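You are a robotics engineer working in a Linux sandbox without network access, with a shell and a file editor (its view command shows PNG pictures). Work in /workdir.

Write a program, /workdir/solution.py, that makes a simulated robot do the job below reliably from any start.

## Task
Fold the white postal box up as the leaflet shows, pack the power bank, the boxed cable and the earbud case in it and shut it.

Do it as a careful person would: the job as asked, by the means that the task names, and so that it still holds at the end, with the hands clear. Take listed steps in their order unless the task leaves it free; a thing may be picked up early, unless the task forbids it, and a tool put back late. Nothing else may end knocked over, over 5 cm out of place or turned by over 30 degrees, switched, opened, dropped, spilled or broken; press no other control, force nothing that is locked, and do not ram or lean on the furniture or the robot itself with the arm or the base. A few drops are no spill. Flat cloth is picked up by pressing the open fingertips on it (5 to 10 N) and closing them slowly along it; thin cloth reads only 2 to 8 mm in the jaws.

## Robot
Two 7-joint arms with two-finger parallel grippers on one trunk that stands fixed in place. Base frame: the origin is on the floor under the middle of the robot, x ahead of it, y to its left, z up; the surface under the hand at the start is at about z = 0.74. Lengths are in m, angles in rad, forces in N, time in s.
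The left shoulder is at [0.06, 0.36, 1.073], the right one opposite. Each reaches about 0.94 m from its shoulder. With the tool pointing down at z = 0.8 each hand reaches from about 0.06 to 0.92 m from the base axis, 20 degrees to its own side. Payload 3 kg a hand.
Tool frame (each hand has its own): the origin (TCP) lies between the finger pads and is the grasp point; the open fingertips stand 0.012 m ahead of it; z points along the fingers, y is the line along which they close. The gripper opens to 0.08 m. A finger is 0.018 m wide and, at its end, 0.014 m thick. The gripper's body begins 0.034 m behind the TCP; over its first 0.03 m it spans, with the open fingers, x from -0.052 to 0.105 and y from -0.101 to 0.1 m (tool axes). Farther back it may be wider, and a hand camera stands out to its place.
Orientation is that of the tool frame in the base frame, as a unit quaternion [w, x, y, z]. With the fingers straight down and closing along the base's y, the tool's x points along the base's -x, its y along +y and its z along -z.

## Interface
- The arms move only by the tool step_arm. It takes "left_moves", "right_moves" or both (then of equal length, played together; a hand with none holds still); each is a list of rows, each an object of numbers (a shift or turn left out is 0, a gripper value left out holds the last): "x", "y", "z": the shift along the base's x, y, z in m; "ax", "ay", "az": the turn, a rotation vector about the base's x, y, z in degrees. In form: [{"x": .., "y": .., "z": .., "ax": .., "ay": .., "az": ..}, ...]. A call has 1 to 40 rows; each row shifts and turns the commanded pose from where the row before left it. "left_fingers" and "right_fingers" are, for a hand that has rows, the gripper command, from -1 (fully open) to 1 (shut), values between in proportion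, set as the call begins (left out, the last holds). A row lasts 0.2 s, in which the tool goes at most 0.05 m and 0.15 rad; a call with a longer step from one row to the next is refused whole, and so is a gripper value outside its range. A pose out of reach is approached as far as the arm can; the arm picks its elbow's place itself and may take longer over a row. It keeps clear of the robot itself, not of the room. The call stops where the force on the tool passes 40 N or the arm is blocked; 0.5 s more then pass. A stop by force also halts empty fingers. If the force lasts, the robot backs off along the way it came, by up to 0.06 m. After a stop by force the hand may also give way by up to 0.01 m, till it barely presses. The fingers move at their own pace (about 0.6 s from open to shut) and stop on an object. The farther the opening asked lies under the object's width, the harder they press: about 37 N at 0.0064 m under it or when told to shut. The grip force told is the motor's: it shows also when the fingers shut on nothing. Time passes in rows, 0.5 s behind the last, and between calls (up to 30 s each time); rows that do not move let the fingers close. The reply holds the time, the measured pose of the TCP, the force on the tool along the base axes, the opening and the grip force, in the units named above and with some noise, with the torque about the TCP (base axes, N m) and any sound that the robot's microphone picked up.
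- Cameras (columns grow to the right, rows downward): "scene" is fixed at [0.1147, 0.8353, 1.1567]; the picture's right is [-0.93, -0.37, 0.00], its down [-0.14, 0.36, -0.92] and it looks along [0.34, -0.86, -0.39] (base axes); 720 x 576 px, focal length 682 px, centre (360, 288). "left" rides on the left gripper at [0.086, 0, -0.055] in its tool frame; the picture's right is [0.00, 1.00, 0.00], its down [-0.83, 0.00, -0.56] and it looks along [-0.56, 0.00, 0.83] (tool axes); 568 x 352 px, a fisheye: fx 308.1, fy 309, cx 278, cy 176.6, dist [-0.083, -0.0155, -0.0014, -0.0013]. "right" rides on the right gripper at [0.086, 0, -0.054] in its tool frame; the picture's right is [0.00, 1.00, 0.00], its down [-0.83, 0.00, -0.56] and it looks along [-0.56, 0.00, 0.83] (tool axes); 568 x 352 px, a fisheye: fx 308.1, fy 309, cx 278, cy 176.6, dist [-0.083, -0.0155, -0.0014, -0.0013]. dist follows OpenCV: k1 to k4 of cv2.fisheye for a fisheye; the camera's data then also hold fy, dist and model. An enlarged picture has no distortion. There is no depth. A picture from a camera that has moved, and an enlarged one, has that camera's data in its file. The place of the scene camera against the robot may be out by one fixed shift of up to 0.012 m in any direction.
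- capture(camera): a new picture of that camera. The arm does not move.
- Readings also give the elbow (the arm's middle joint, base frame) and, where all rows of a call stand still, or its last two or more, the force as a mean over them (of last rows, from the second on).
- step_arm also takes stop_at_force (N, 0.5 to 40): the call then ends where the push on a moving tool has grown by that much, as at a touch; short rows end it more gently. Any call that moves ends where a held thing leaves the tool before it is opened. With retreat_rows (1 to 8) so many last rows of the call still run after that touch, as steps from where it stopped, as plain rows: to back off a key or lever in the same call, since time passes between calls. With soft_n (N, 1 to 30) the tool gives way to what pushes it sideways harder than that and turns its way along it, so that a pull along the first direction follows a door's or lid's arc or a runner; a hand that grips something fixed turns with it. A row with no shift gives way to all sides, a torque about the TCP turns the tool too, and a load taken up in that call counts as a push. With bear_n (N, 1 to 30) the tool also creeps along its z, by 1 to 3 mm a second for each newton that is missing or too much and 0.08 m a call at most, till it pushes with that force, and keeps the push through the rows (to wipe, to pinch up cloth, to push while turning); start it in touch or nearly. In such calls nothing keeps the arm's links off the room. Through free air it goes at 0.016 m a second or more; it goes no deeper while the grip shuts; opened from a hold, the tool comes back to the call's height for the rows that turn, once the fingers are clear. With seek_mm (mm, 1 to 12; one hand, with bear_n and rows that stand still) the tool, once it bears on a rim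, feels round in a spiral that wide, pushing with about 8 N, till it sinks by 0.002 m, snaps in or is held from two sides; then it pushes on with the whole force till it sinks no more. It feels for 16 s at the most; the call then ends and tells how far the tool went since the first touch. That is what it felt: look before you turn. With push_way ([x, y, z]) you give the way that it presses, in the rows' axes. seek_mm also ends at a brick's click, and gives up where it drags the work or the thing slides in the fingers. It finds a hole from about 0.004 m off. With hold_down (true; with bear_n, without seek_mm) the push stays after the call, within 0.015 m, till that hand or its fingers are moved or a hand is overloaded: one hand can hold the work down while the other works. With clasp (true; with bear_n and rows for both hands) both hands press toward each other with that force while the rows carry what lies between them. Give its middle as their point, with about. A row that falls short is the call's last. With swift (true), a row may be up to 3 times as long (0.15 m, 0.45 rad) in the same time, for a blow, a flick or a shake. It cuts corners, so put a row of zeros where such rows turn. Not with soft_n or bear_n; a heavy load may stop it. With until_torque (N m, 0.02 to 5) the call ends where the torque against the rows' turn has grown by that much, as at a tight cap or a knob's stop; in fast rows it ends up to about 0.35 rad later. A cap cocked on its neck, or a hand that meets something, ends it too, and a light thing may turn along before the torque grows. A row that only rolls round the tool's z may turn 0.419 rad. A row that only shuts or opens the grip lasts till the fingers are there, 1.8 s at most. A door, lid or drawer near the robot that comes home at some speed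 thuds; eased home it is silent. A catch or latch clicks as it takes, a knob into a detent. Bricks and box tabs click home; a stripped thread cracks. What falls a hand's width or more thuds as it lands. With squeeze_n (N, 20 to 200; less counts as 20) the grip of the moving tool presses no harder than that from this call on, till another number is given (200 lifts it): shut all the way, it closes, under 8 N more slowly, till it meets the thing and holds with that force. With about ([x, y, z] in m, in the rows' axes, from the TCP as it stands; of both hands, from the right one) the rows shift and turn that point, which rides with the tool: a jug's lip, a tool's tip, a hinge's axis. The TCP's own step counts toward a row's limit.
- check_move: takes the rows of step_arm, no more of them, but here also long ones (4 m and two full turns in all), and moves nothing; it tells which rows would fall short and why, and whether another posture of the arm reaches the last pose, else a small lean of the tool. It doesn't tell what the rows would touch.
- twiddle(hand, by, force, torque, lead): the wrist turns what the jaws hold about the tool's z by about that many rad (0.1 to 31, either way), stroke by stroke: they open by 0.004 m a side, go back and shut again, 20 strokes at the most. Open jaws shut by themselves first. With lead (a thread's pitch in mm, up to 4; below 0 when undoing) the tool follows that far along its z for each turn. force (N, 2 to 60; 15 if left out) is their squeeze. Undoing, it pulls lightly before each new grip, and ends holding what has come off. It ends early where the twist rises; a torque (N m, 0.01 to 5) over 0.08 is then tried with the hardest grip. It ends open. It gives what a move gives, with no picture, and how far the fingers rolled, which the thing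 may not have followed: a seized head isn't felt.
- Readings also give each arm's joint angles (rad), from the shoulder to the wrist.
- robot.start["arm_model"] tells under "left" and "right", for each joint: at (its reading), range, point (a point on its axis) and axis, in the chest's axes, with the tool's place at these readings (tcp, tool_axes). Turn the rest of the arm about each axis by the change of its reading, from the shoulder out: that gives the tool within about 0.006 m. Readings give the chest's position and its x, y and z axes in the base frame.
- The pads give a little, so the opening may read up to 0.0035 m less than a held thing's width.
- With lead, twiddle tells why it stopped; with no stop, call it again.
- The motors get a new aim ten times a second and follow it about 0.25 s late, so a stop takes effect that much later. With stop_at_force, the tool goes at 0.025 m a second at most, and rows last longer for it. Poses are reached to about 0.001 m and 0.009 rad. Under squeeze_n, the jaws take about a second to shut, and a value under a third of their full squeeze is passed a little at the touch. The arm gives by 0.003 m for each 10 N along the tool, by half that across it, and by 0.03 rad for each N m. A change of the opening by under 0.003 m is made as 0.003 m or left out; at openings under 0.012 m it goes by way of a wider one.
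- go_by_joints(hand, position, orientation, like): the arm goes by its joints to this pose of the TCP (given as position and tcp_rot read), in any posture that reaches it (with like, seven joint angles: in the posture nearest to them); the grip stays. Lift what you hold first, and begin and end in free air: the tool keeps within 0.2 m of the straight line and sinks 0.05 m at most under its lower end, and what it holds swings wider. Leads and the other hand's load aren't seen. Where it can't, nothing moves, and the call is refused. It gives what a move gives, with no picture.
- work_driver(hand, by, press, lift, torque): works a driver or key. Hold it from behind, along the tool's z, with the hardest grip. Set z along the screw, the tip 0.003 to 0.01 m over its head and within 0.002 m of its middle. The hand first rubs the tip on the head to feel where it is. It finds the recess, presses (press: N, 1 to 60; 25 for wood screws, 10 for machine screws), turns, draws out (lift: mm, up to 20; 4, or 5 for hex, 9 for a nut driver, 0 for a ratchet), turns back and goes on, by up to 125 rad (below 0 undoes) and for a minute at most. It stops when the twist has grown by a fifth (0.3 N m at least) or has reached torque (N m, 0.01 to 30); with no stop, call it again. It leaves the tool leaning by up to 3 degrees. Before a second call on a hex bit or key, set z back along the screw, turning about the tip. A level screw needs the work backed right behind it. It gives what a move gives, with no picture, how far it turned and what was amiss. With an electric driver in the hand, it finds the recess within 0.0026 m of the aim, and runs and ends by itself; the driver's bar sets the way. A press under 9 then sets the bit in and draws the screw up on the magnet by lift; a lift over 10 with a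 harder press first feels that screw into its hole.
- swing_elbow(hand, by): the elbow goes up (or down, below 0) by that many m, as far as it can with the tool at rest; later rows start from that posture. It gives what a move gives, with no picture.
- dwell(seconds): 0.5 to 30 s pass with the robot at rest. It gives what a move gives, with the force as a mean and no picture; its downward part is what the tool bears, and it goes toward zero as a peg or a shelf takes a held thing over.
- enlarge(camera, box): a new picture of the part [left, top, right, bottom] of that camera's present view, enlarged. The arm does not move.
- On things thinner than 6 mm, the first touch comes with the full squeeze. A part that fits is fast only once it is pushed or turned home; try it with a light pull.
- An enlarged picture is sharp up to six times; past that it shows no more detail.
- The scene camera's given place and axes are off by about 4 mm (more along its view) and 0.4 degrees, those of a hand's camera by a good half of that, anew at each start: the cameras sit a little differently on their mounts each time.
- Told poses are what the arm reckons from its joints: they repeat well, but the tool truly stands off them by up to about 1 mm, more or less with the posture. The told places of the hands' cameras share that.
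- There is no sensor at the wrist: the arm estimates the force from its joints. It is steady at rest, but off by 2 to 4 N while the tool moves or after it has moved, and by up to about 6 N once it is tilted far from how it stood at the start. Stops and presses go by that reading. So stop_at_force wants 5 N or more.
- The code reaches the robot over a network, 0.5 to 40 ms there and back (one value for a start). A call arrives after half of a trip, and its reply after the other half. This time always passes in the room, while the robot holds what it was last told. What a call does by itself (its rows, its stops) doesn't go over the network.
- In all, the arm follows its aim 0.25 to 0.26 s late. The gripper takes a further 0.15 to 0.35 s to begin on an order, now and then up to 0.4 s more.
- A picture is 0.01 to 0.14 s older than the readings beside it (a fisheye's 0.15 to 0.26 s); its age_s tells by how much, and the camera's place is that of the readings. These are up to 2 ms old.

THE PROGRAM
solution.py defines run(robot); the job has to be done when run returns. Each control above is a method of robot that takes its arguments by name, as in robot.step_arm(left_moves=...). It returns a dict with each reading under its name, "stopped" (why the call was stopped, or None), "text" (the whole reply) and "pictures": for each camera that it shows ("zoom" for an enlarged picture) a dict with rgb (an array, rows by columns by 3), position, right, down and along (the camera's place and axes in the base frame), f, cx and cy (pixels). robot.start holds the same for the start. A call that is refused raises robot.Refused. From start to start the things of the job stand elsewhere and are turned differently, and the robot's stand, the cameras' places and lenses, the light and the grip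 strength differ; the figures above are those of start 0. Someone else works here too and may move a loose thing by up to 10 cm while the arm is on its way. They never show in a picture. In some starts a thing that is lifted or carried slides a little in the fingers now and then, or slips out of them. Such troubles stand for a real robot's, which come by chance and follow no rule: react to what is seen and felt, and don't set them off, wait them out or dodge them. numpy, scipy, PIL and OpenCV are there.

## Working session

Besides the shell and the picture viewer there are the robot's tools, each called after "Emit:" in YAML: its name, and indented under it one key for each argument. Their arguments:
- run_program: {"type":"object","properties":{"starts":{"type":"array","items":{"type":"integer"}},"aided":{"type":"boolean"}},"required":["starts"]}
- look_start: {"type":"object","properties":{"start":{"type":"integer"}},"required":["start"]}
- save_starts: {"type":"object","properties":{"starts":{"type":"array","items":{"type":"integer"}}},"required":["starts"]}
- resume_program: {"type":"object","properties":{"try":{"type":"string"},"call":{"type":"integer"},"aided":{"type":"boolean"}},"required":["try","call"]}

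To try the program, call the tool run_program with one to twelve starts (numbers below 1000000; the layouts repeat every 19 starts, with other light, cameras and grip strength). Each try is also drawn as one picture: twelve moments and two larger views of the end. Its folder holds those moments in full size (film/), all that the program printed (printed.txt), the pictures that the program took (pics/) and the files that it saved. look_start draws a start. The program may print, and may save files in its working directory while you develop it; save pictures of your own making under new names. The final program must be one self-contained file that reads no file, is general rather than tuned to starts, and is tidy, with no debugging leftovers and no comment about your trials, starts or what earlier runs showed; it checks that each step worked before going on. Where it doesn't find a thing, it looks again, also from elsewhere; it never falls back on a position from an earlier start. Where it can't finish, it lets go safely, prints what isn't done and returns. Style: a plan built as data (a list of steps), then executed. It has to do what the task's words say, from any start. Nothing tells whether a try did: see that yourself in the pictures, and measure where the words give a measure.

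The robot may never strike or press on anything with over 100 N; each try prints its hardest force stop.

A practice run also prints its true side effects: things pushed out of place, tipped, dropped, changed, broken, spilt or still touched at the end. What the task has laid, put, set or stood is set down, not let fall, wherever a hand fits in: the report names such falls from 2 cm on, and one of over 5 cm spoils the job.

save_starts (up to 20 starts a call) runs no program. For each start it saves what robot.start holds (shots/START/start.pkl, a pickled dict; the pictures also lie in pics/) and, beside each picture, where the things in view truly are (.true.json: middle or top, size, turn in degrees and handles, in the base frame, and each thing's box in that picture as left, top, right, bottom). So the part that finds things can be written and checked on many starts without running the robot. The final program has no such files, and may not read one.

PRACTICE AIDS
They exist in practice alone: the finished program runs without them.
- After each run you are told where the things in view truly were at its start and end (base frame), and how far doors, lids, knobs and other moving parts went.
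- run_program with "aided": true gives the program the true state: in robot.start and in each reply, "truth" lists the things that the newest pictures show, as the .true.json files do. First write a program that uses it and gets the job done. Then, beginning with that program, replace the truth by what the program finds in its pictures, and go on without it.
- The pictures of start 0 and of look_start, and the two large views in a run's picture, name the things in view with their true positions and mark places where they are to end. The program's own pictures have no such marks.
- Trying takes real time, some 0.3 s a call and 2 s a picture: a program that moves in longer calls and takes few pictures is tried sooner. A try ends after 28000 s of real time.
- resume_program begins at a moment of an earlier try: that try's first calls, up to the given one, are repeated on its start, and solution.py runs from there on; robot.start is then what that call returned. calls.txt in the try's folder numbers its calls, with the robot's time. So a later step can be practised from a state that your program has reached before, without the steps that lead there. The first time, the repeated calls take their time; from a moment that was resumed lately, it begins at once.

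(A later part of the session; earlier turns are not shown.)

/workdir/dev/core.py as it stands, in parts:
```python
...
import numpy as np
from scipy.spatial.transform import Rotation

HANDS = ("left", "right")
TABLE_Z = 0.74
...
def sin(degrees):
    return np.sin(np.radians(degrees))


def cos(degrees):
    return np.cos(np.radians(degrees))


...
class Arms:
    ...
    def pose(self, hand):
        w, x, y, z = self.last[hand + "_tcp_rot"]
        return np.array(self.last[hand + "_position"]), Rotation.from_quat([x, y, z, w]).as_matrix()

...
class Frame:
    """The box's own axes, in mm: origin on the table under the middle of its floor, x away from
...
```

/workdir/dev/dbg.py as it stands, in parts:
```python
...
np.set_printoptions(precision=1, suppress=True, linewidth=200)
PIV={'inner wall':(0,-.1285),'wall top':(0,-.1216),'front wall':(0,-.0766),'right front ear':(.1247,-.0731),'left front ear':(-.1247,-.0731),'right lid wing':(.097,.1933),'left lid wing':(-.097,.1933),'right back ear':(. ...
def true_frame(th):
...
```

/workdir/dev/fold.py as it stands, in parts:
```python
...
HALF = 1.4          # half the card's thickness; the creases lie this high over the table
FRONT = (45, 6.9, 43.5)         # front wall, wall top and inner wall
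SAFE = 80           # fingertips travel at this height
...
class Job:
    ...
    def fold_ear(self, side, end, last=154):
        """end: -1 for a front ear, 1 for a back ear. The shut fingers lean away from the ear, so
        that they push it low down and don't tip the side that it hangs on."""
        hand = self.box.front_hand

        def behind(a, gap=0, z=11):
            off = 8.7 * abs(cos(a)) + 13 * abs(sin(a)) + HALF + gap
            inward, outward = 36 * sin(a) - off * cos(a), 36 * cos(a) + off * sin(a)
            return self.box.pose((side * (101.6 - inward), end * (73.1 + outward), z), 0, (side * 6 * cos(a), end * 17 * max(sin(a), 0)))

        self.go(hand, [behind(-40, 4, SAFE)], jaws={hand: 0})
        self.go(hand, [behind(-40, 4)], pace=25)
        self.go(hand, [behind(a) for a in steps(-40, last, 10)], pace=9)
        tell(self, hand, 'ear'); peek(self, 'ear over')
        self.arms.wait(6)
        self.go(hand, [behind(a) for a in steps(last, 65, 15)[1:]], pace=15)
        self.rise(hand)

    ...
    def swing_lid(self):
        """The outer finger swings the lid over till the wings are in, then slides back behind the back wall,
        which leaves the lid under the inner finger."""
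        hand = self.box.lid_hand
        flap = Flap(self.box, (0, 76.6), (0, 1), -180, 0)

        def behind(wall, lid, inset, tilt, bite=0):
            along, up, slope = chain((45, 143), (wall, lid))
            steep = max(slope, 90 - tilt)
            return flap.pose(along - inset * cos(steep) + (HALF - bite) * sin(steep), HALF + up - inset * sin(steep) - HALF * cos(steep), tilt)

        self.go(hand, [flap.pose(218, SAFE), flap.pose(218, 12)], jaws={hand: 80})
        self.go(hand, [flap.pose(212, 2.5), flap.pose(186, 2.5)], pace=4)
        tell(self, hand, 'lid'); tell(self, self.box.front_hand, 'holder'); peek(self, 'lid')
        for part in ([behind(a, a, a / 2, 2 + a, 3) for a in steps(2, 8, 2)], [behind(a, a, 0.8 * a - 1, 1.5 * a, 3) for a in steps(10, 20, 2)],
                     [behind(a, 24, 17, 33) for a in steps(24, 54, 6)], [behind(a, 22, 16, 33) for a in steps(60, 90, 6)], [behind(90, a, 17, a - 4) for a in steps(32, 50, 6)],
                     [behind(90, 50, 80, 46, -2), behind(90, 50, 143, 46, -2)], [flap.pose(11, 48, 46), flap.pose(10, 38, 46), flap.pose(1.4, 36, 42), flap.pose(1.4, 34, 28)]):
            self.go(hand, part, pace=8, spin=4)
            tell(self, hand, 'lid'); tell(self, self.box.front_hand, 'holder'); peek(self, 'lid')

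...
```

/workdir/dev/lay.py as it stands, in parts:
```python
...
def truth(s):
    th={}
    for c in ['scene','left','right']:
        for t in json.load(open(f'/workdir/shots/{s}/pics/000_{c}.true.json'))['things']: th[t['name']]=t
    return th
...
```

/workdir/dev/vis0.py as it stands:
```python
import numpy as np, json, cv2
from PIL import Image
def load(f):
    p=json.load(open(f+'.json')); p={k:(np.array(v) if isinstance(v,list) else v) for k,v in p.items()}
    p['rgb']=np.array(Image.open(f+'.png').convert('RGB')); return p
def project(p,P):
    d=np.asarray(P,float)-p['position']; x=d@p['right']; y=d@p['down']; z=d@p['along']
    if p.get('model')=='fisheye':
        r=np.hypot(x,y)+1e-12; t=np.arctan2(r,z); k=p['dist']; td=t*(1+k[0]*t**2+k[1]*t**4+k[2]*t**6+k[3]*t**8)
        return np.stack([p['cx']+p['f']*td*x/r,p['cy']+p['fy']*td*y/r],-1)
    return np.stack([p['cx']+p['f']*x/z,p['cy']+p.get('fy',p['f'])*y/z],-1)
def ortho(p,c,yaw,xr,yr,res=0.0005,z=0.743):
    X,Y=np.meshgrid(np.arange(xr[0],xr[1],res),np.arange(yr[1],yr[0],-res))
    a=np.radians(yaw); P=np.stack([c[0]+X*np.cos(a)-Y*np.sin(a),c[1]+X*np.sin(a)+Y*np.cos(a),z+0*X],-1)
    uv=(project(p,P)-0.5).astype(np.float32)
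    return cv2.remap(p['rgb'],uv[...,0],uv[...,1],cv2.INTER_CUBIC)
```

View /workdir/pics/t.png

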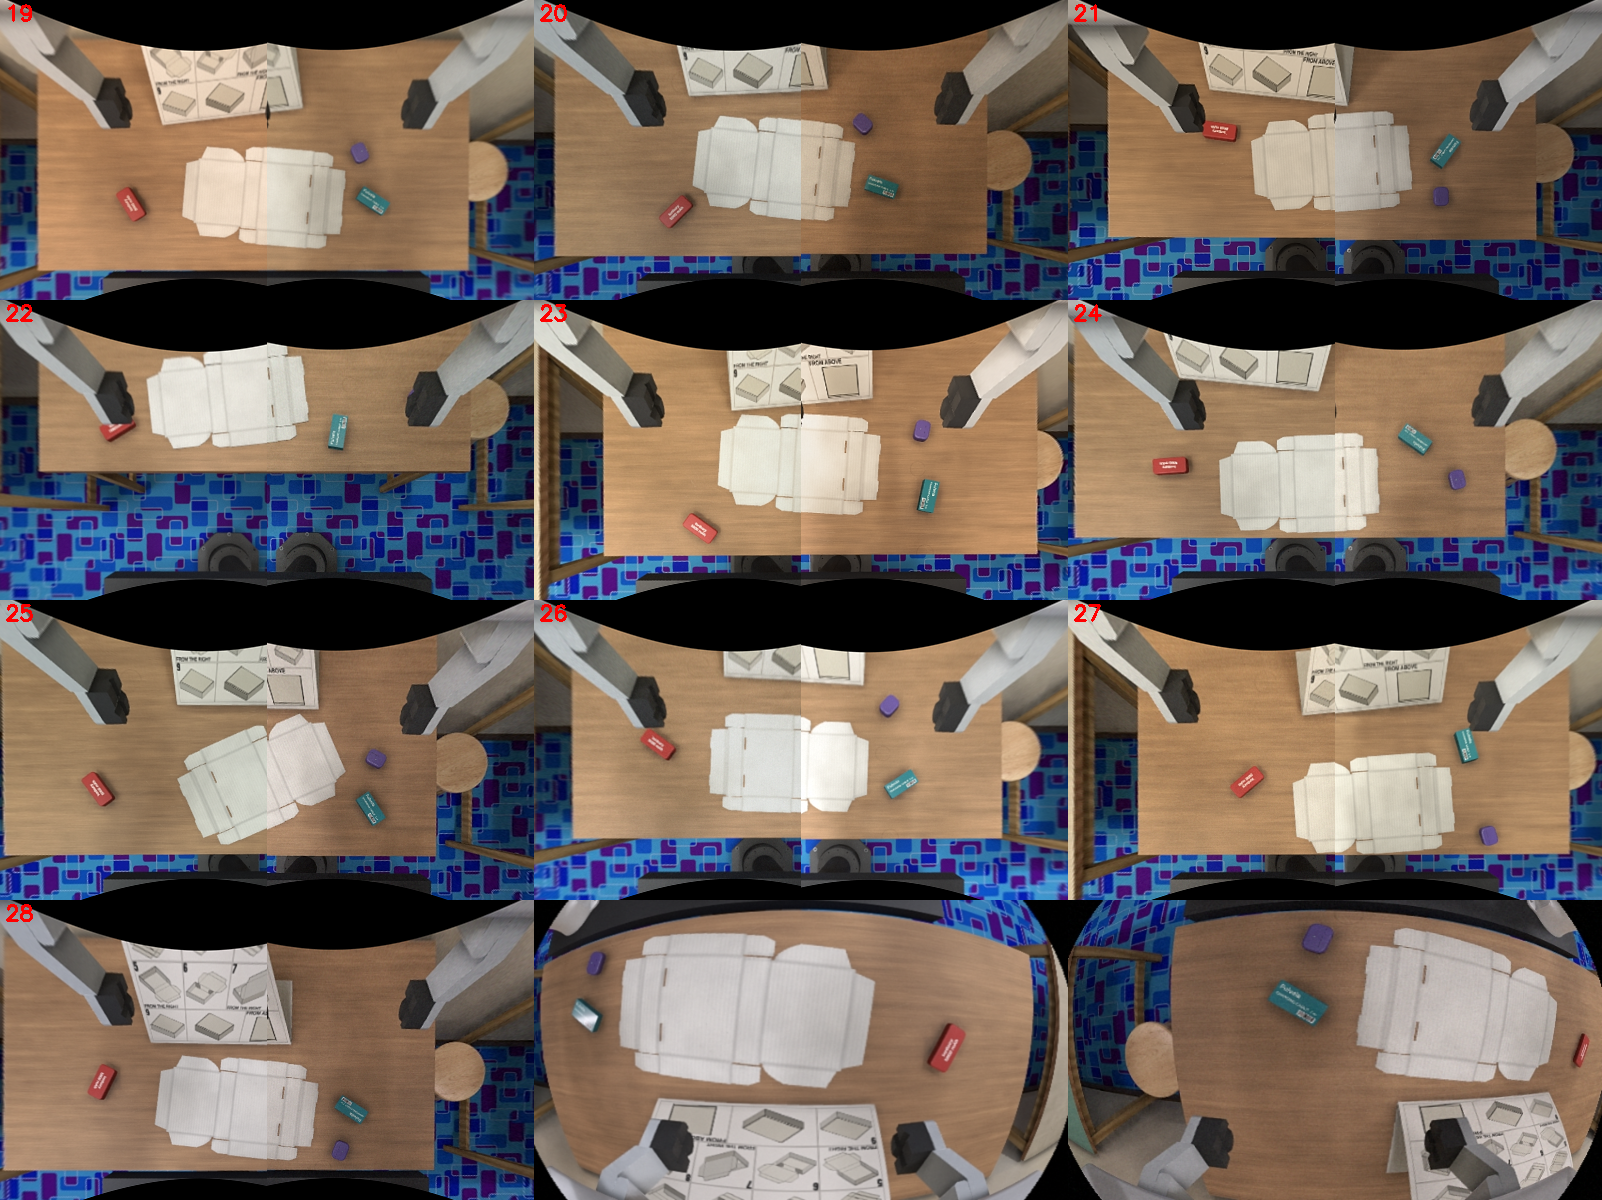

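```bash
cd /workdir && cat > dev/v2.py <<'E'
import sys; sys.path.insert(0,'dev')
from vis0 import *; import glob, lay
np.set_printoptions(precision=2,suppress=True)
def samp(p,P):
    uv=project(p,P); ok=(uv[:,0]>60)&(uv[:,0]<500)&(uv[:,1]>2)&(uv[:,1]<240); uv=uv[ok].astype(int)
    return cv2.GaussianBlur(p['rgb'].astype(np.float32),(0,0),0.8)[uv[:,1],uv[:,0]]
def ch(c):
    l=np.log(c+4); return np.stack([l[:,0]-l[:,2],l[:,0]-l[:,1],c.max(1)],1)
for s in range(19,29):
    T=json.load(open(f'runs/071_start{s}/truth.json'))
    for cam in ('left','right'):
        p=load(sorted(glob.glob(f'runs/071_start{s}/pics/*_{cam}.png'))[-1][:-4]); out=[]
        rgb=p['rgb'].reshape(-1,3).astype(np.float32); c=ch(rgb); w=c[(c[:,0]>0.35)&(c[:,1]<0.8*c[:,0])&(c[:,1]>0.2*c[:,0])&(c[:,2]>40)]
        out.append(('wood',np.percentile(w,[10,50,90],axis=0)))
        for n in ['white postal box','power bank','boxed cable','earbud case']:
            if n not in T: continue
            t=T[n]; a=np.radians(t['yaw']); g=np.random.uniform(-.4,.4,(300,2))*t['size'][:2]
            P=np.c_[t['centre'][0]+g[:,0]*np.cos(a)-g[:,1]*np.sin(a),t['centre'][1]+g[:,0]*np.sin(a)+g[:,1]*np.cos(a),0*g[:,0]+t['foot_top_z'][1]]
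            c=samp(p,P)
            if len(c)>100: out.append((n[:5],np.percentile(ch(c),[10,50,90],axis=0)))
        print(s,cam[0],' | '.join('%s %.2f..%.2f..%.2f, %.2f v%d'%(n,v[0,0],v[1,0],v[2,0],v[1,1],v[1,2]) if n in('wood','white') else '%s %.2f,%.2f'%(n,v[1,0],v[1,1]) for n,v in out))
E
python3 dev/v2.py; python3 -c "
import cv2,numpy as np
a=cv2.imread('shots/17/pics/000_left.png')[20:240,10:330]; b=cv2.imread('runs/071_start19/pics/002_left.png')[20:240,80:400]
cv2.imwrite('pics/t.png',cv2.resize(np.hstack([a,b]),None,fx=2.5,fy=2.5,interpolation=cv2.INTER_CUBIC))"
```

```text
19 l wood 0.57..0.66..0.71, 0.31 v172 | white 0.19..0.20..0.21, 0.09 v231 | power 0.89,0.77
19 r wood 0.51..0.57..0.61, 0.25 v152 | white 0.09..0.10..0.12, 0.03 v219 | boxed -0.48,-0.49 | earbu -0.23,0.18
20 l wood 0.46..0.52..0.56, 0.23 v142 | white 0.04..0.05..0.05, 0.00 v208 | power 0.68,0.63
20 r wood 0.61..0.70..0.76, 0.32 v124 | white 0.21..0.22..0.22, 0.09 v204 | boxed -0.53,-0.60
21 l wood 0.59..0.66..0.72, 0.29 v149 | white 0.19..0.19..0.19, 0.07 v196
21 r wood 0.49..0.58..0.62, 0.27 v116 | white 0.08..0.09..0.10, 0.03 v190 | boxed -0.56,-0.54 | earbu -0.31,0.20
22 l wood 0.47..0.52..0.57, 0.23 v164 | boxed -0.57,-0.55
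22 r wood 0.47..0.51..0.57, 0.21 v152
23 l wood 0.52..0.58..0.64, 0.24 v180 | white 0.09..0.11..0.13, 0.03 v212 | power 0.79,0.70
23 r wood 0.55..0.63..0.66, 0.28 v172 | white 0.08..0.11..0.16, 0.04 v236 | boxed -0.56,-0.58
24 l wood 0.47..0.53..0.57, 0.22 v156 | white 0.06..0.06..0.07, 0.01 v218 | power 0.94,0.86 | boxed -0.58,-0.57
24 r wood 0.50..0.55..0.60, 0.25 v159 | white 0.08..0.09..0.09, 0.03 v238 | earbu -0.32,0.19
25 l wood 0.45..0.50..0.55, 0.21 v147 | white 0.04..0.04..0.04, -0.01 v209 | power 0.83,0.77
25 r wood 0.47..0.54..0.58, 0.26 v139 | white 0.06..0.07..0.08, 0.04 v224 | boxed -0.70,-0.65 | earbu -0.28,0.19
26 l wood 0.43..0.49..0.53, 0.21 v165 | white 0.01..0.01..0.02, -0.01 v222 | power 0.95,0.87
26 r wood 0.43..0.49..0.52, 0.22 v183 | white -0.00..0.00..0.02, 0.00 v254 | boxed -0.57,-0.53
27 l wood 0.55..0.60..0.66, 0.26 v174 | white 0.15..0.16..0.17, 0.05 v191 | power 0.99,0.87
27 r wood 0.49..0.55..0.59, 0.24 v168 | white 0.11..0.12..0.12, 0.03 v208 | power 0.90,0.79 | boxed -0.53,-0.53 | earbu -0.34,0.20
28 l wood 0.41..0.48..0.53, 0.24 v145 | white 0.02..0.03..0.03, 0.02 v206 | power 0.82,0.81 | earbu -0.40,0.20
28 r wood 0.46..0.52..0.58, 0.27 v126 | white 0.05..0.06..0.06, 0.04 v197 | boxed -0.72,-0.65 | earbu -0.34,0.19
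```

View /workdir/pics/t.png

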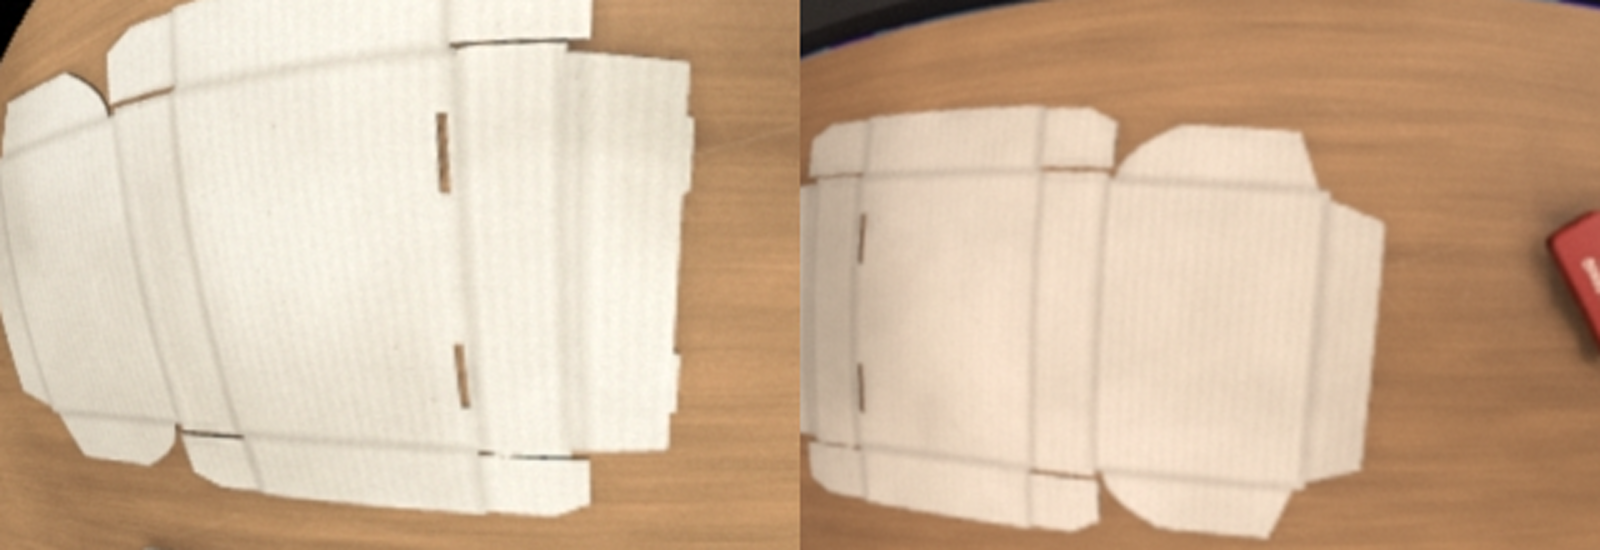

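```bash
cd /workdir && sed -i 's/^from scipy.spatial.transform import Rotation/from scipy.optimize import least_squares\nfrom scipy.spatial.transform import Rotation/' dev/core.py && cat > dev/eyes.py <<'E'


# ---------------------------------------------------------------- the things, in mm

HALF = 1.4          # half the card's thickness; the creases lie this high over the table
ITEMS = {"earbud case": (56, 44), "power bank": (98, 46), "boxed cable": (92, 44)}
ITEM_HEIGHT = 21
TINTS = {           # log(red / blue) and log(red / green), less those of the table
    "table": (0, 0), "card": (-0.44, -0.21),
    "earbud case": (-0.87, -0.06), "power bank": (0.3, 0.55), "boxed cable": (-1.1, -0.82),
}


def dotted(corners, gap=5):
    """Points all round a polygon, about `gap` apart."""
    ends = np.array(corners, float)
    return np.concatenate([a + (b - a) * t[:, None] for a, b in zip(ends, np.roll(ends, -1, 0))
                           for t in [np.linspace(0, 1, int(np.linalg.norm(b - a) / gap) + 1, endpoint=False)]])


def cut_blank():
    """For each panel: the panel it hangs on, a point of its crease, the way out from there, its rim."""
    panels = {}
    for name, parent, crease, half in (
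            ("floor", None, 1, [(101.6, -76.6), (101.6, 76.6)]),
            ("front wall", "floor", -76.6, [(102, -121.6), (102, -76.6)]),
            ("wall top", "front wall", -121.6, [(97, -128.5), (97, -121.6)]),
            ("inner wall", "wall top", -128.5, [(39, -172), (39, -175), (72, -175), (72, -172), (96, -172), (96, -128.5)]),
            ("back wall", "floor", 76.6, [(101, 76.6), (101, 121.6)]),
            ("lid", "back wall", 121.6, [(97, 121.6), (97, 264.6)]),
            ("lid flap", "lid", 264.6, [(92, 264.6), (81.5, 301.5)])):
        panels[name] = parent, (0, crease), (0, np.sign(crease)), dotted(half + [(-x, y) for x, y in half[::-1]])
    for side, word in SIDES.items():
        for name, parent, crease, corners in (
                ("side", "floor", (101.6, 0), [(101.6, -73.1), (146.5, -73.1), (146.5, 73.1), (101.6, 73.1)]),
                ("front ear", word + "side", (0, -73.1), [(104.5, -73.1), (104.5, -133), (136, -133), (145, -114), (145, -73.1)]),
                ("back ear", word + "side", (0, 73.1), [(104.5, 73.1), (145, 73.1), (145, 108), (136, 126), (104.5, 126)]),
                ("wing", "lid", (97, 0), [(97, 126), (108, 131), (120, 143), (134, 168), (134, 244), (97, 258)])):
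            crease = np.multiply(crease, (side, 1))
            panels[word + name] = parent, crease, np.sign(crease), dotted(np.multiply(corners, (side, 1))[::side])
    return panels


SIDES = {1: "far ", -1: "near "}
PANELS = cut_blank()
MOUNTS = {hand: ["%s camera %d" % (hand, i) for i in range(6)] for hand in HANDS}


def placed(state):
    return Frame(state["x"], state["y"], state["yaw"])


def folded(state):
    """Each panel's rim and normal in the base frame, with the box placed and folded as `state` says."""
    box = placed(state)
    moves, faces = {None: (box.axes, 1000 * box.origin + [0, 0, HALF])}, {}
    for name, (parent, crease, out, rim) in PANELS.items():
        rot, shift = moves[parent]
        fold = cv2.Rodrigues(np.radians(state.get(name, 0)) * np.array([out[1], -out[0], 0.0]))[0]
        rot, shift = moves[name] = rot @ fold, shift + rot @ ((np.eye(3) - fold)[:, :2] @ crease)
        faces[name] = (rim @ rot[:, :2].T + shift) / 1000, rot[:, 2]
    return faces


def hanging_on(name):
    """The panel and all those that turn with it."""
    return [name] + [n for child, panel in PANELS.items() if panel[0] == name for n in hanging_on(child)]


# ---------------------------------------------------------------- seeing

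CELL = 0.0025
GRID = np.stack(np.meshgrid(np.arange(0.1, 1.1, CELL), np.arange(-0.9, 0.9, CELL), indexing="ij"), -1)


def sample(image, pixels):
    pixels = (pixels - 0.5).astype(np.float32)
    return cv2.remap(image, pixels[..., 0], pixels[..., 1], cv2.INTER_LINEAR)


def cells(points):
    """Column and row in GRID of points of the base frame."""
    return np.round((np.asarray(points)[..., :2] - GRID[0, 0])[..., ::-1] / CELL).astype(np.int32)


class Picture:
    """A picture of a hand's camera, with its pixels sorted by their tint."""

    def __init__(self, hand, shot):
        self.hand, self.shot = hand, shot
        rgb = shot["rgb"].astype(np.float32)
        self.blue = cv2.GaussianBlur(rgb[..., 2], (0, 0), 0.7)
        level = np.log(cv2.GaussianBlur(rgb, (0, 0), 0.9) + 4)
        tint, lit = level[..., :1] - level[..., :0:-1], level.max(-1) > np.log(32)
        warm = lit & (tint[..., 0] > 0.36) & (np.abs(tint[..., 1] - 0.45 * tint[..., 0]) < 0.1)
        tint = tint - (np.median(tint[warm], 0) if warm.any() else (0.55, 0.25))
        off = np.array([np.hypot(tint[..., 0] - a, 1.5 * (tint[..., 1] - b)) for a, b in TINTS.values()])
        self.shows = {name: np.float32(lit & (off.argmin(0) == i) & (off[i] < (0.6 if name in ITEMS else 0.35))) for i, name in enumerate(TINTS)}

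    def camera(self, state):
        """The camera's place and axes, corrected for how it sits on its mount."""
        axes = np.array([self.shot[key] for key in ("right", "down", "along")], float)
        error = np.array([state[key] for key in MOUNTS[self.hand]])
        return self.shot["position"] + error[:3] @ axes / 1000, cv2.Rodrigues(np.radians(error[3:]))[0] @ axes

    def project(self, state, points):
        (place, axes), shot = self.camera(state), self.shot
        seen = (points - place) @ axes.T
        off = np.linalg.norm(seen[..., :2], axis=-1, keepdims=True) + 1e-9
        angle = np.arctan2(off, seen[..., 2:])
        near = np.minimum(angle, 1.15)
        radius = angle * np.polyval([*shot["dist"][::-1], 1], near ** 2)
        return seen[..., :2] / off * radius * (shot["f"], shot["fy"]) + (shot["cx"], shot["cy"])

    def from_above(self, state, name, height, grid=GRID):
        """Where on a level plane, `height` mm over the table, the picture shows that tint."""
        points = np.dstack([grid, np.full(grid.shape[:2], TABLE_Z + height / 1000)])
        return sample(self.shows[name], self.project(state, points)) > 0.5

    def rims(self, state, faces):
        """The rim, in pixels, of each panel's face toward the camera."""
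        place = self.camera(state)[0]
        rims = [rim + np.sign((place - rim[0]) @ normal) * HALF / 1000 * normal for rim, normal in faces.values()]
        return np.split(self.project(state, np.concatenate(rims)), np.cumsum([len(rim) for rim in rims])[:-1])

    def outline(self, state):
        """All rim points, the way out of their panel, that panel's name, and which lie on the box's outline."""
        rims = self.rims(state, folded(state))
        cover, ways = np.zeros(self.blue.shape, np.float32), []
        for rim in rims:
            cv2.fillPoly(cover, [np.int32(8 * rim - 4)], 1, shift=3)
            way = (np.roll(rim, -1, 0) - np.roll(rim, 1, 0))[:, ::-1] * (1, -1) * np.sign(cv2.contourArea(np.float32(rim), True))
            ways.append(way / (np.linalg.norm(way, axis=1, keepdims=True) + 1e-9))
        points, ways, names = np.concatenate(rims), np.concatenate(ways), np.repeat(list(PANELS), list(map(len, rims)))
        return points, ways, names, sample(cover, points[:, None] + ways[:, None] * [[2.5], [6]]).max(1) < 0.2

    def edges(self, state, reach, panels):
        """For points on the outline: their numbers, the nearby edge from card to table, and the way out."""
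        points, ways, names, outer = self.outline(state)
        along = np.arange(-reach - 3, reach + 3.1, 0.5)
        across = points[:, None] + ways[:, None] * along[:, None]
        card, table, blue = (sample(image, across) for image in (self.shows["card"], self.shows["table"], self.blue))
        drop = (blue[:, 5:-7] - blue[:, 7:-5]) * (card[:, :-12] > 0.5) * (table[:, 12:] > 0.5)
        best = (drop * (1 - 0.3 * np.abs(along[6:-6]) / reach)).argmax(1)
        weight = np.maximum(drop, 0) ** 2 * (np.abs(np.arange(drop.shape[1]) - best[:, None]) <= 2)
        found = np.flatnonzero(outer & np.isin(names, panels) & (weight.max(1) > 25))
        offset = weight[found] @ along[6:-6] / weight[found].sum(1)
        return found, points[found] + ways[found] * offset[:, None], ways[found]

    def agreement(self, state, panels=tuple(PANELS)):
        """How many points of these panels lie on an edge from card to table, and how many on the bare table."""
        points, ways, names, outer = self.outline(state)
        across = points[:, None] + ways[:, None] * [[-2], [3]]
        card, table, asked = sample(self.shows["card"], across), sample(self.shows["table"], across), np.isin(names, panels)
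        return np.array([(card[:, 0] * table[:, 1])[asked & outer].sum(), table[asked, 0].sum()])


def fitted(state, pictures, leeway, reaches=(8, 4, 2), panels=tuple(PANELS)):
    """The state that lays the box's outline best on the pictures; `leeway` tells how far each number may be off."""
    def changed(by):
        return {**state, **{key: state[key] + step * size for (key, size), step in zip(leeway.items(), by)}}

    def misfit(by):
        trial = changed(by)
        faces = folded(trial)
        return np.concatenate([0.7 * by] + [((np.concatenate(picture.rims(trial, faces))[found] - edge) * way).sum(1)
                                            for picture, (found, edge, way) in zip(pictures, edges)])

    by = np.zeros(len(leeway))
    for reach in reaches:
        edges = [picture.edges(changed(by), reach, panels) for picture in pictures]
        by = least_squares(misfit, by, loss="cauchy", f_scale=reach / 3, max_nfev=8).x
    return changed(by)


def find_blank(state, pictures):
    """The state with the box moved to where its footprint matches the pictures best."""
    table = np.any([picture.from_above(state, "table", 2) for picture in pictures], 0)
    card = np.any([picture.from_above(state, "card", 2) for picture in pictures], 0)
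    seen, best = np.float32(np.where(table, -1, card))[::2, ::2], (-np.inf, state)
    for yaw in range(-178, 180, 3):
        print_ = np.zeros((140, 140), np.float32)
        for rim, _ in folded({**state, "x": 0, "y": 0, "yaw": yaw}).values():
            cv2.fillPoly(print_, [np.int32(np.round(rim[:, 1::-1] / (2 * CELL) + 70))], 1)
        template = 2 * print_ - cv2.dilate(print_, np.ones((9, 9)))
        scores = cv2.filter2D(seen, -1, template, borderType=cv2.BORDER_CONSTANT)
        if scores.max() > best[0]:
            x, y = GRID[::2, ::2][np.unravel_index(scores.argmax(), scores.shape)]
            best = scores.max(), {**state, "x": x, "y": y, "yaw": yaw}
    return best[1]


def find_item(state, picture, name, within, floor=0):
    """The item's middle and the direction of its length, or None if the picture doesn't show it whole.
    Its footprint is where the picture shows its tint both at its foot and at its top."""
    def largest_patch(grid, allowed):
        patch = np.uint8(picture.from_above(state, name, floor + 4, grid) & picture.from_above(state, name, floor + ITEM_HEIGHT - 2, grid) & allowed)
        _, labels, stats, _ = cv2.connectedComponentsWithStats(cv2.morphologyEx(patch, cv2.MORPH_CLOSE, np.ones((5, 5))))
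        return grid[labels == 1 + stats[1:, 4].argmax()] if len(stats) > 1 else None

    rough = largest_patch(GRID, within)
    if rough is None:
        return None
    grid = rough.mean(0) + np.stack(np.meshgrid(*[np.arange(-0.08, 0.08, 0.0006)] * 2, indexing="ij"), -1)
    column, row = np.moveaxis(np.clip(cells(grid), 0, np.array(within.shape[::-1]) - 1), -1, 0)
    patch = largest_patch(grid, within[row, column])
    if patch is None:
        return None
    middle, size, angle = cv2.minAreaRect(np.float32(1000 * patch))
    if np.abs(np.sort(size)[::-1] - ITEMS[name]).max() > 7:
        return None
    return np.array(middle) / 1000, (angle + 90 * (size[1] > size[0])) % 180, size
E
cat > dev/vt.py <<'E'
import sys,glob,json,time; sys.path.insert(0,'/workdir/dev')
src=''.join(open(f'/workdir/dev/{f}.py').read() for f in ('core','eyes','dbg'))
exec(src)
from vis0 import load
from PIL import Image
def state0(): return {'x':0,'y':0,'yaw':0,**{k:0 for k in PANELS},**{k:0 for h in HANDS for k in MOUNTS[h]}}
def draw(p,st,scale=2):
    im=cv2.resize(p.shot['rgb'],None,fx=scale,fy=scale,interpolation=cv2.INTER_CUBIC); pts,ways,names,outer=p.outline(st)
    for q,o in zip(pts,outer): cv2.circle(im,tuple(np.int32(q*scale*4-2)),4,(0,160,0) if o else (0,0,255),-1,cv2.LINE_AA,2)
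    return im
E
cat > dev/v3.py <<'E'
exec(open('/workdir/dev/vt.py').read())
for s in range(19,29):
    T=json.load(open(f'runs/071_start{s}/truth.json')); b=true_frame(T); t0=time.time()
    P=[Picture(h,load(sorted(glob.glob(f'runs/071_start{s}/pics/*_{h}.png'))[-1][:-4])) for h in HANDS]
    err=lambda st:np.array([1000*(st['x']-b.x),1000*(st['y']-b.y),(st['yaw']-b.yaw+180)%360-180])
    st=find_blank(state0(),P); e0=err(st); t1=time.time()
    st=fitted(st,P,{'x':.01,'y':.01,'yaw':3}); e1=err(st); t2=time.time()
    P+=[Picture(h,load(f'runs/071_start{s}/pics/000_{h}')) for h in HANDS]
    st=fitted(st,P,{'x':.01,'y':.01,'yaw':3,**{k:(2.0 if i<3 else .25) for h in HANDS for i,k in enumerate(MOUNTS[h])}}); t3=time.time()
    print(s,e0,e1,err(st),np.array([st[k] for h in HANDS for k in MOUNTS[h]]),[tuple(p.agreement(st).astype(int).tolist()) for p in P[:2]],'%.1f %.1f %.1f'%(t1-t0,t2-t1,t3-t2))
    o=[]
    for n in ITEMS:
        for p in P:
            r=find_item(st,p,n,GRID[...,0]>0.2)
            if r and n in T: o.append('%s %s %.0f %s'%(n[0],1000*(r[0]-T[n]['centre'][:2]),(r[1]-T[n]['yaw']+90)%180-90,np.sort(r[2])[::-1]-ITEMS[n]))
    print('    ',' | '.join(o))
Image.fromarray(np.vstack([draw(P[0],st,2.5)[:700],draw(P[3],st,2.5)[:500]])).save('pics/t.png')
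E
python3 dev/v3.py
```

```text
19 [3.7 3.8 0.7] [ 2.3  0.7 -0. ] [ 2.8 -2.   0.2] [-0.3 -1.  -0.5  0.1  0.4  0.2  0.4  0.7 -2.   0.1  0.1  0.4] [(317, 0), (312, 0)] 1.2 0.1 0.7
     e [ 2.5 -1.4] -1 [-4.8 -5.1] | e [ 2.8 -1.3] 2 [-4.2 -4. ] | e [ 2.1 -3.1] 2 [-4.5 -2.4] | e [ 3.  -1.7] 2 [-4.2 -2.1] | p [ 1.7 -3.8] 1 [-0.7  1.4] | p [ 2.5 -4.5] 1 [0.5 5. ] | b [ 3.2 -2.6] 1 [-0.9 -0.5]
20 [ 2.2  0.5 -0.6] [ 2.1 -1.2  0.1] [ 3.6 -2.3  0.2] [ 2.5  1.4  8.   0.3  0.1  0.2 -1.2 -0.2  1.5  0.1  0.2  0.2] [(294, 0), (290, 0)] 1.1 0.1 0.8
     e [ 4.8 -3.8] 1 [-4.5 -3.9] | e [ 4.6 -1.8] 1 [-4.7 -3.2] | e [ 4.1 -3.2] 1 [-2.6 -1.4] | e [ 3.7 -2.3] 1 [-3.5 -2. ] | p [ 3.3 -3.5] 0 [-0.6 -0.3] | p [ 3.  -6.3] 1 [0.6 1.3] | b [ 4.1 -3.4] 1 [1.6 0.4] | b [ 3.6 -3.9] 1 [-0.5  0. ]
21 [-1.3 -2.4  0.6] [-4.2  1.  -0.2] [-0.4 -1.7  0.1] [ 2.1  0.2 -5.  -0.2  0.2  0.2 -0.9  0.2  0.2  0.5  0.2  0.1] [(284, 0), (281, 0)] 1.1 0.2 0.8
     e [-1.4 -2.7] -1 [-3.6 -2.2] | e [-0.8 -2.3] -2 [-2.6 -2.6] | e [-0.4 -2.7] -2 [-4.4 -2. ] | p [-1.4 -0.3] 1 [2.6 1.8] | p [-1.6 -1.3] -1 [5.8 0.8] | p [-0.4 -2. ] -0 [0.2 1.4] | b [-0.6 -2.6] -0 [-0.1  0.1] | b [-0.7 -2.5] -1 [1.6 1.6] | b [-0.3 -2.8] -0 [-0.1 -1. ]
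22 [ 8. -1.  2.] [ 3.6 -2.   0.2] [ 0.1 -1.1  0.1] [ 1.1 -2.3  1.4 -0.1 -0.1  0.  -1.2  0.5  3.7 -0.3  0.1  0. ] [(227, 0), (249, 1)] 1.1 0.1 0.7
     e [ 0.7 -2.9] 1 [-2.2 -2.3] | p [-14.6  -3.5] -24 [ 3.8 -2.9] | p [ 0.1 -1.2] -1 [4.3 6.1] | p [ 0.7 -1.2] -0 [-0.3 -0.3] | b [-0.2  1. ] -2 [-2.  -2.3]
23 [ 1.9  3.2 -0.3] [0.5 0.8 0.2] [ 0.6 -1.3  0.1] [-0.4  1.5  3.7 -0.1  0.3 -0.   0.5 -0.4  1.7  0.   0.   0.1] [(290, 0), (283, 21)] 1.2 0.1 0.7
     e [ 2.4 -2.2] 1 [-5.9 -4.3] | e [ 2.1 -2.4] -1 [-4.2 -3.1] | e [ 2.1 -3.5] -1 [-4.9 -3.6] | e [ 1.9 -1.9] 1 [-4.  -1.9] | p [ 0.5 -1.8] 0 [0.5 0.7] | p [ 1.9 -3.8] 0 [ 0.6 -0.7] | b [1.6 0.2] 2 [-2.3 -2.6] | b [ 1.6 -1.9] -0 [-0.5 -0.6]
24 [-1.1 -0.5 -0. ] [ 1.  -1.   0.1] [ 1.1 -1.9  0.2] [ 1.3 -0.  -3.4  0.   0.3  0.3 -1.  -2.2  1.2  0.1 -0.1 -0.1] [(314, 0), (311, 0)] 1.2 0.1 0.7
     e [ 1.8 -2.3] 0 [-3.6 -3.4] | e [ 1.8 -2.6] 0 [-1.9 -3.8] | e [ 1.8 -2.1] -1 [-2.4 -4. ] | p [-0.6 -2. ] 0 [0.4 0.7] | p [ 0.1 -2.7] 0 [1.5 1.1] | b [3.3 0.4] 4 [-6.2  5. ] | b [ 1.9 -2.2] 1 [-0.9  0.3]
25 [ 1.5  0.5 -0.7] [-0.9 -1.6 -0.5] [-0.6 -0.9  0.1] [ 0.5 -1.1  3.5 -0.4  0.  -0.2 -0.2  2.6  0.3  0.1 -0.1  0.4] [(288, 0), (296, 1)] 1.2 0.1 0.7
     e [-0.5 -1.1] 4 [-5.1 -3. ] | e [-0.1 -1.1] 1 [-3.1 -3.2] | e [ 0.3 -1.2] -1 [-1.2 -1.3] | p [-1.6  0.6] 1 [-0.3  0.6] | b [-0.4  0.1] -0 [-1.1  0.9] | b [ 0.3 -1.2] -0 [0.2 0.3]
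26 [-1.1  0.5  1.1] [-0.1  0.9 -0.1] [ 0.4 -0.3  0.1] [ 0.1 -0.2 -0.7 -0.1 -0.  -0.1 -0.1  0.7  1.9  0.3  0.3  0. ] [(287, 0), (285, 0)] 1.2 0.1 0.7
     e [ 0.8 -0.4] 1 [-6.2 -5.8] | e [1.6 0.4] -1 [-5.5 -5.1] | e [ 0.9 -1.1] -2 [-6.8 -6.7] | e [1.7 0.4] 2 [-4.1 -4.5] | p [-0.1  0.3] -0 [1.5 3.1] | p [-0.6  0.4] 0 [4.  3.1] | p [-0.1 -0. ] -1 [0.7 1.9]
27 [ 3.4 -0.4  1. ] [0.7 0.5 0. ] [ 0.3 -1.   0.1] [ 0.6 -0.4  0.8 -0.2  0.3 -0.  -0.5  1.9 -0.7 -0.1  0.1 -0.1] [(286, 0), (299, 0)] 1.1 0.1 0.7
     e [ 0.1 -1. ] 7 [-6.5 -4.7] | e [-0.1 -1.5] 2 [-4.4 -3.2] | p [-0.4 -0.3] 0 [1.6 1.1] | p [-0.5 -0.2] 0 [2.  1.3] | b [ 0.3 -1.3] 0 [-1.8 -0.9] | b [ 0.8 -1.8] 0 [-0.7 -0.4]
28 [ 3.   2.9 -0.5] [ 2.8  1.7 -0.1] [ 2.8 -2.5  0.3] [ 0.8 -0.2  0.5 -0.   0.4  0.5 -0.5  0.9 -3.3  0.1  0.4  0.7] [(318, 0), (310, 0)] 1.1 0.1 0.6
     e [ 3.3 -4.3] 2 [-3.6 -3.7] | e [ 3.  -4.2] 1 [-3.2 -2.1] | p [ 1.1 -2.8] 0 [1.2 1.1] | p [ 0.1 -3.2] 0 [1.8 6.1] | b [ 4.2 -3.1] 1 [-0.1  0.2]
```

View /workdir/pics/t.png

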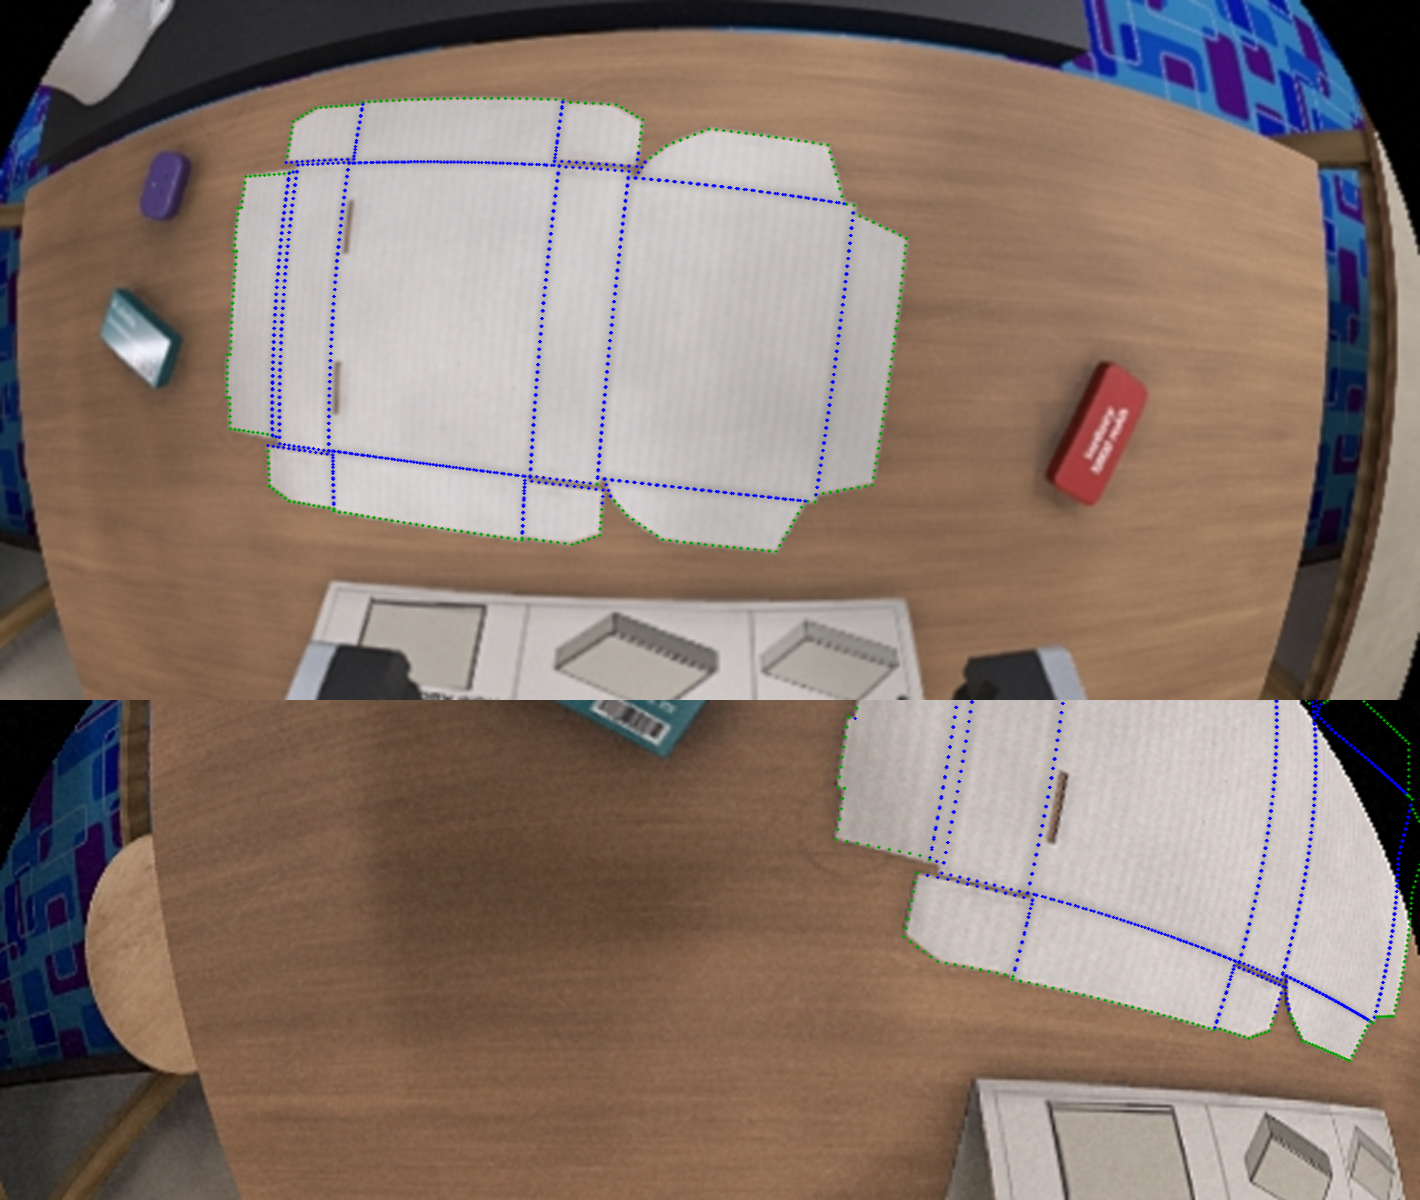

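```bash
cd /workdir && sed -i 's/pixels = (pixels - 0.5).astype(np.float32)/pixels = pixels.astype(np.float32)/; s/np.int32(8 \* rim - 4)/np.int32(8 * rim)/' dev/eyes.py && sed -i 's/q\*scale\*4-2/((q+.5)*scale-.5)*4/' dev/vt.py && python3 dev/v3.py | grep -v '^  '; cp dev/fold.py dev/fold_v2.py; grep -n "holder\|hold" runs/05[2-5]_start5/printed.txt | head -20
```

```text
19 [ 3.7 -1.2  0.7] [ 1.4 -0.1 -0. ] [ 2.9 -1.6  0.1] [-0.2 -0.9 -0.5  0.2  0.3  0.2  0.3  0.4 -1.9  0.2 -0.   0.3] [(317, 0), (312, 0)] 1.2 0.1 0.6
20 [ 2.2  0.5 -0.6] [ 1.3 -1.9  0.1] [ 3.5 -2.1  0.1] [ 2.6  1.3  8.1  0.4  0.   0.1 -1.3 -0.3  1.6  0.2  0.   0.1] [(295, 0), (290, 0)] 1.1 0.1 0.8
21 [-1.3 -2.4  0.6] [-5.  -0.  -0.2] [-0.8 -1.4  0. ] [ 2.2 -0.1 -5.1 -0.1  0.1  0.2 -1.   0.2  0.2  0.5  0.1  0.1] [(284, 0), (281, 0)] 1.1 0.1 0.8
22 [ 8. -1.  2.] [ 2.5 -3.   0.2] [-0.1 -1.   0.1] [ 1.2 -2.4  1.4  0.  -0.2  0.1 -1.7  0.3  4.  -0.2 -0.  -0. ] [(226, 0), (248, 1)] 1.1 0.1 0.7
23 [-3.1 -1.8 -0.3] [-0.4 -0.6  0.2] [ 0.2 -1.1  0.1] [-0.3  1.3  3.6  0.   0.2 -0.   0.4 -0.4  1.5  0.  -0.1  0. ] [(289, 0), (283, 21)] 1.1 0.1 0.6
24 [-1.1 -0.5 -0. ] [ 0.1 -2.   0.1] [ 0.8 -1.8  0.1] [ 1.3 -0.1 -3.4  0.1  0.1  0.3 -1.1 -2.6  1.1  0.2 -0.2 -0.2] [(313, 0), (310, 0)] 1.1 0.1 0.7
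25 [ 1.5 -4.5 -0.7] [-1.7 -2.7 -0.5] [-0.6 -0.7  0.1] [ 0.7 -1.6  3.7 -0.2 -0.1 -0.2 -0.5  2.7  0.3  0.2 -0.2  0.4] [(288, 0), (296, 1)] 1.1 0.2 0.7
26 [-1.1  0.5  1.1] [-1.1  0.  -0.1] [ 0.4 -0.3  0.1] [ 0.3 -0.4 -0.5  0.1 -0.1 -0.1 -0.3  0.5  1.9  0.4  0.1 -0. ] [(287, 0), (286, 0)] 1.1 0.1 0.5
27 [ 3.4 -0.4  1. ] [-0.2 -0.5  0. ] [ 0.1 -0.8  0. ] [ 0.5 -0.8  0.8 -0.   0.1 -0.  -0.5  1.5 -0.7 -0.  -0.  -0.1] [(285, 0), (298, 0)] 0.9 0.1 0.6
28 [ 3.   2.9 -0.5] [ 1.9  0.7 -0.1] [ 2.4 -2.   0.2] [ 0.7  0.3  0.6  0.   0.2  0.4 -0.6  0.3 -3.2  0.1  0.2  0.5] [(319, 0), (311, 0)] 0.9 0.1 0.8
runs/053_start5/printed.txt:1:    hold l [ 0.7 67.7  3.5] err [ 1.6 -2.2  9.4] F [-0.2  2.6 25.1] o=79.9
runs/054_start5/printed.txt:1:    hold l [ 0.7 67.7  3.5] err [ 1.6 -2.2  9.4] F [-0.2  2.6 25.1] o=79.9
```

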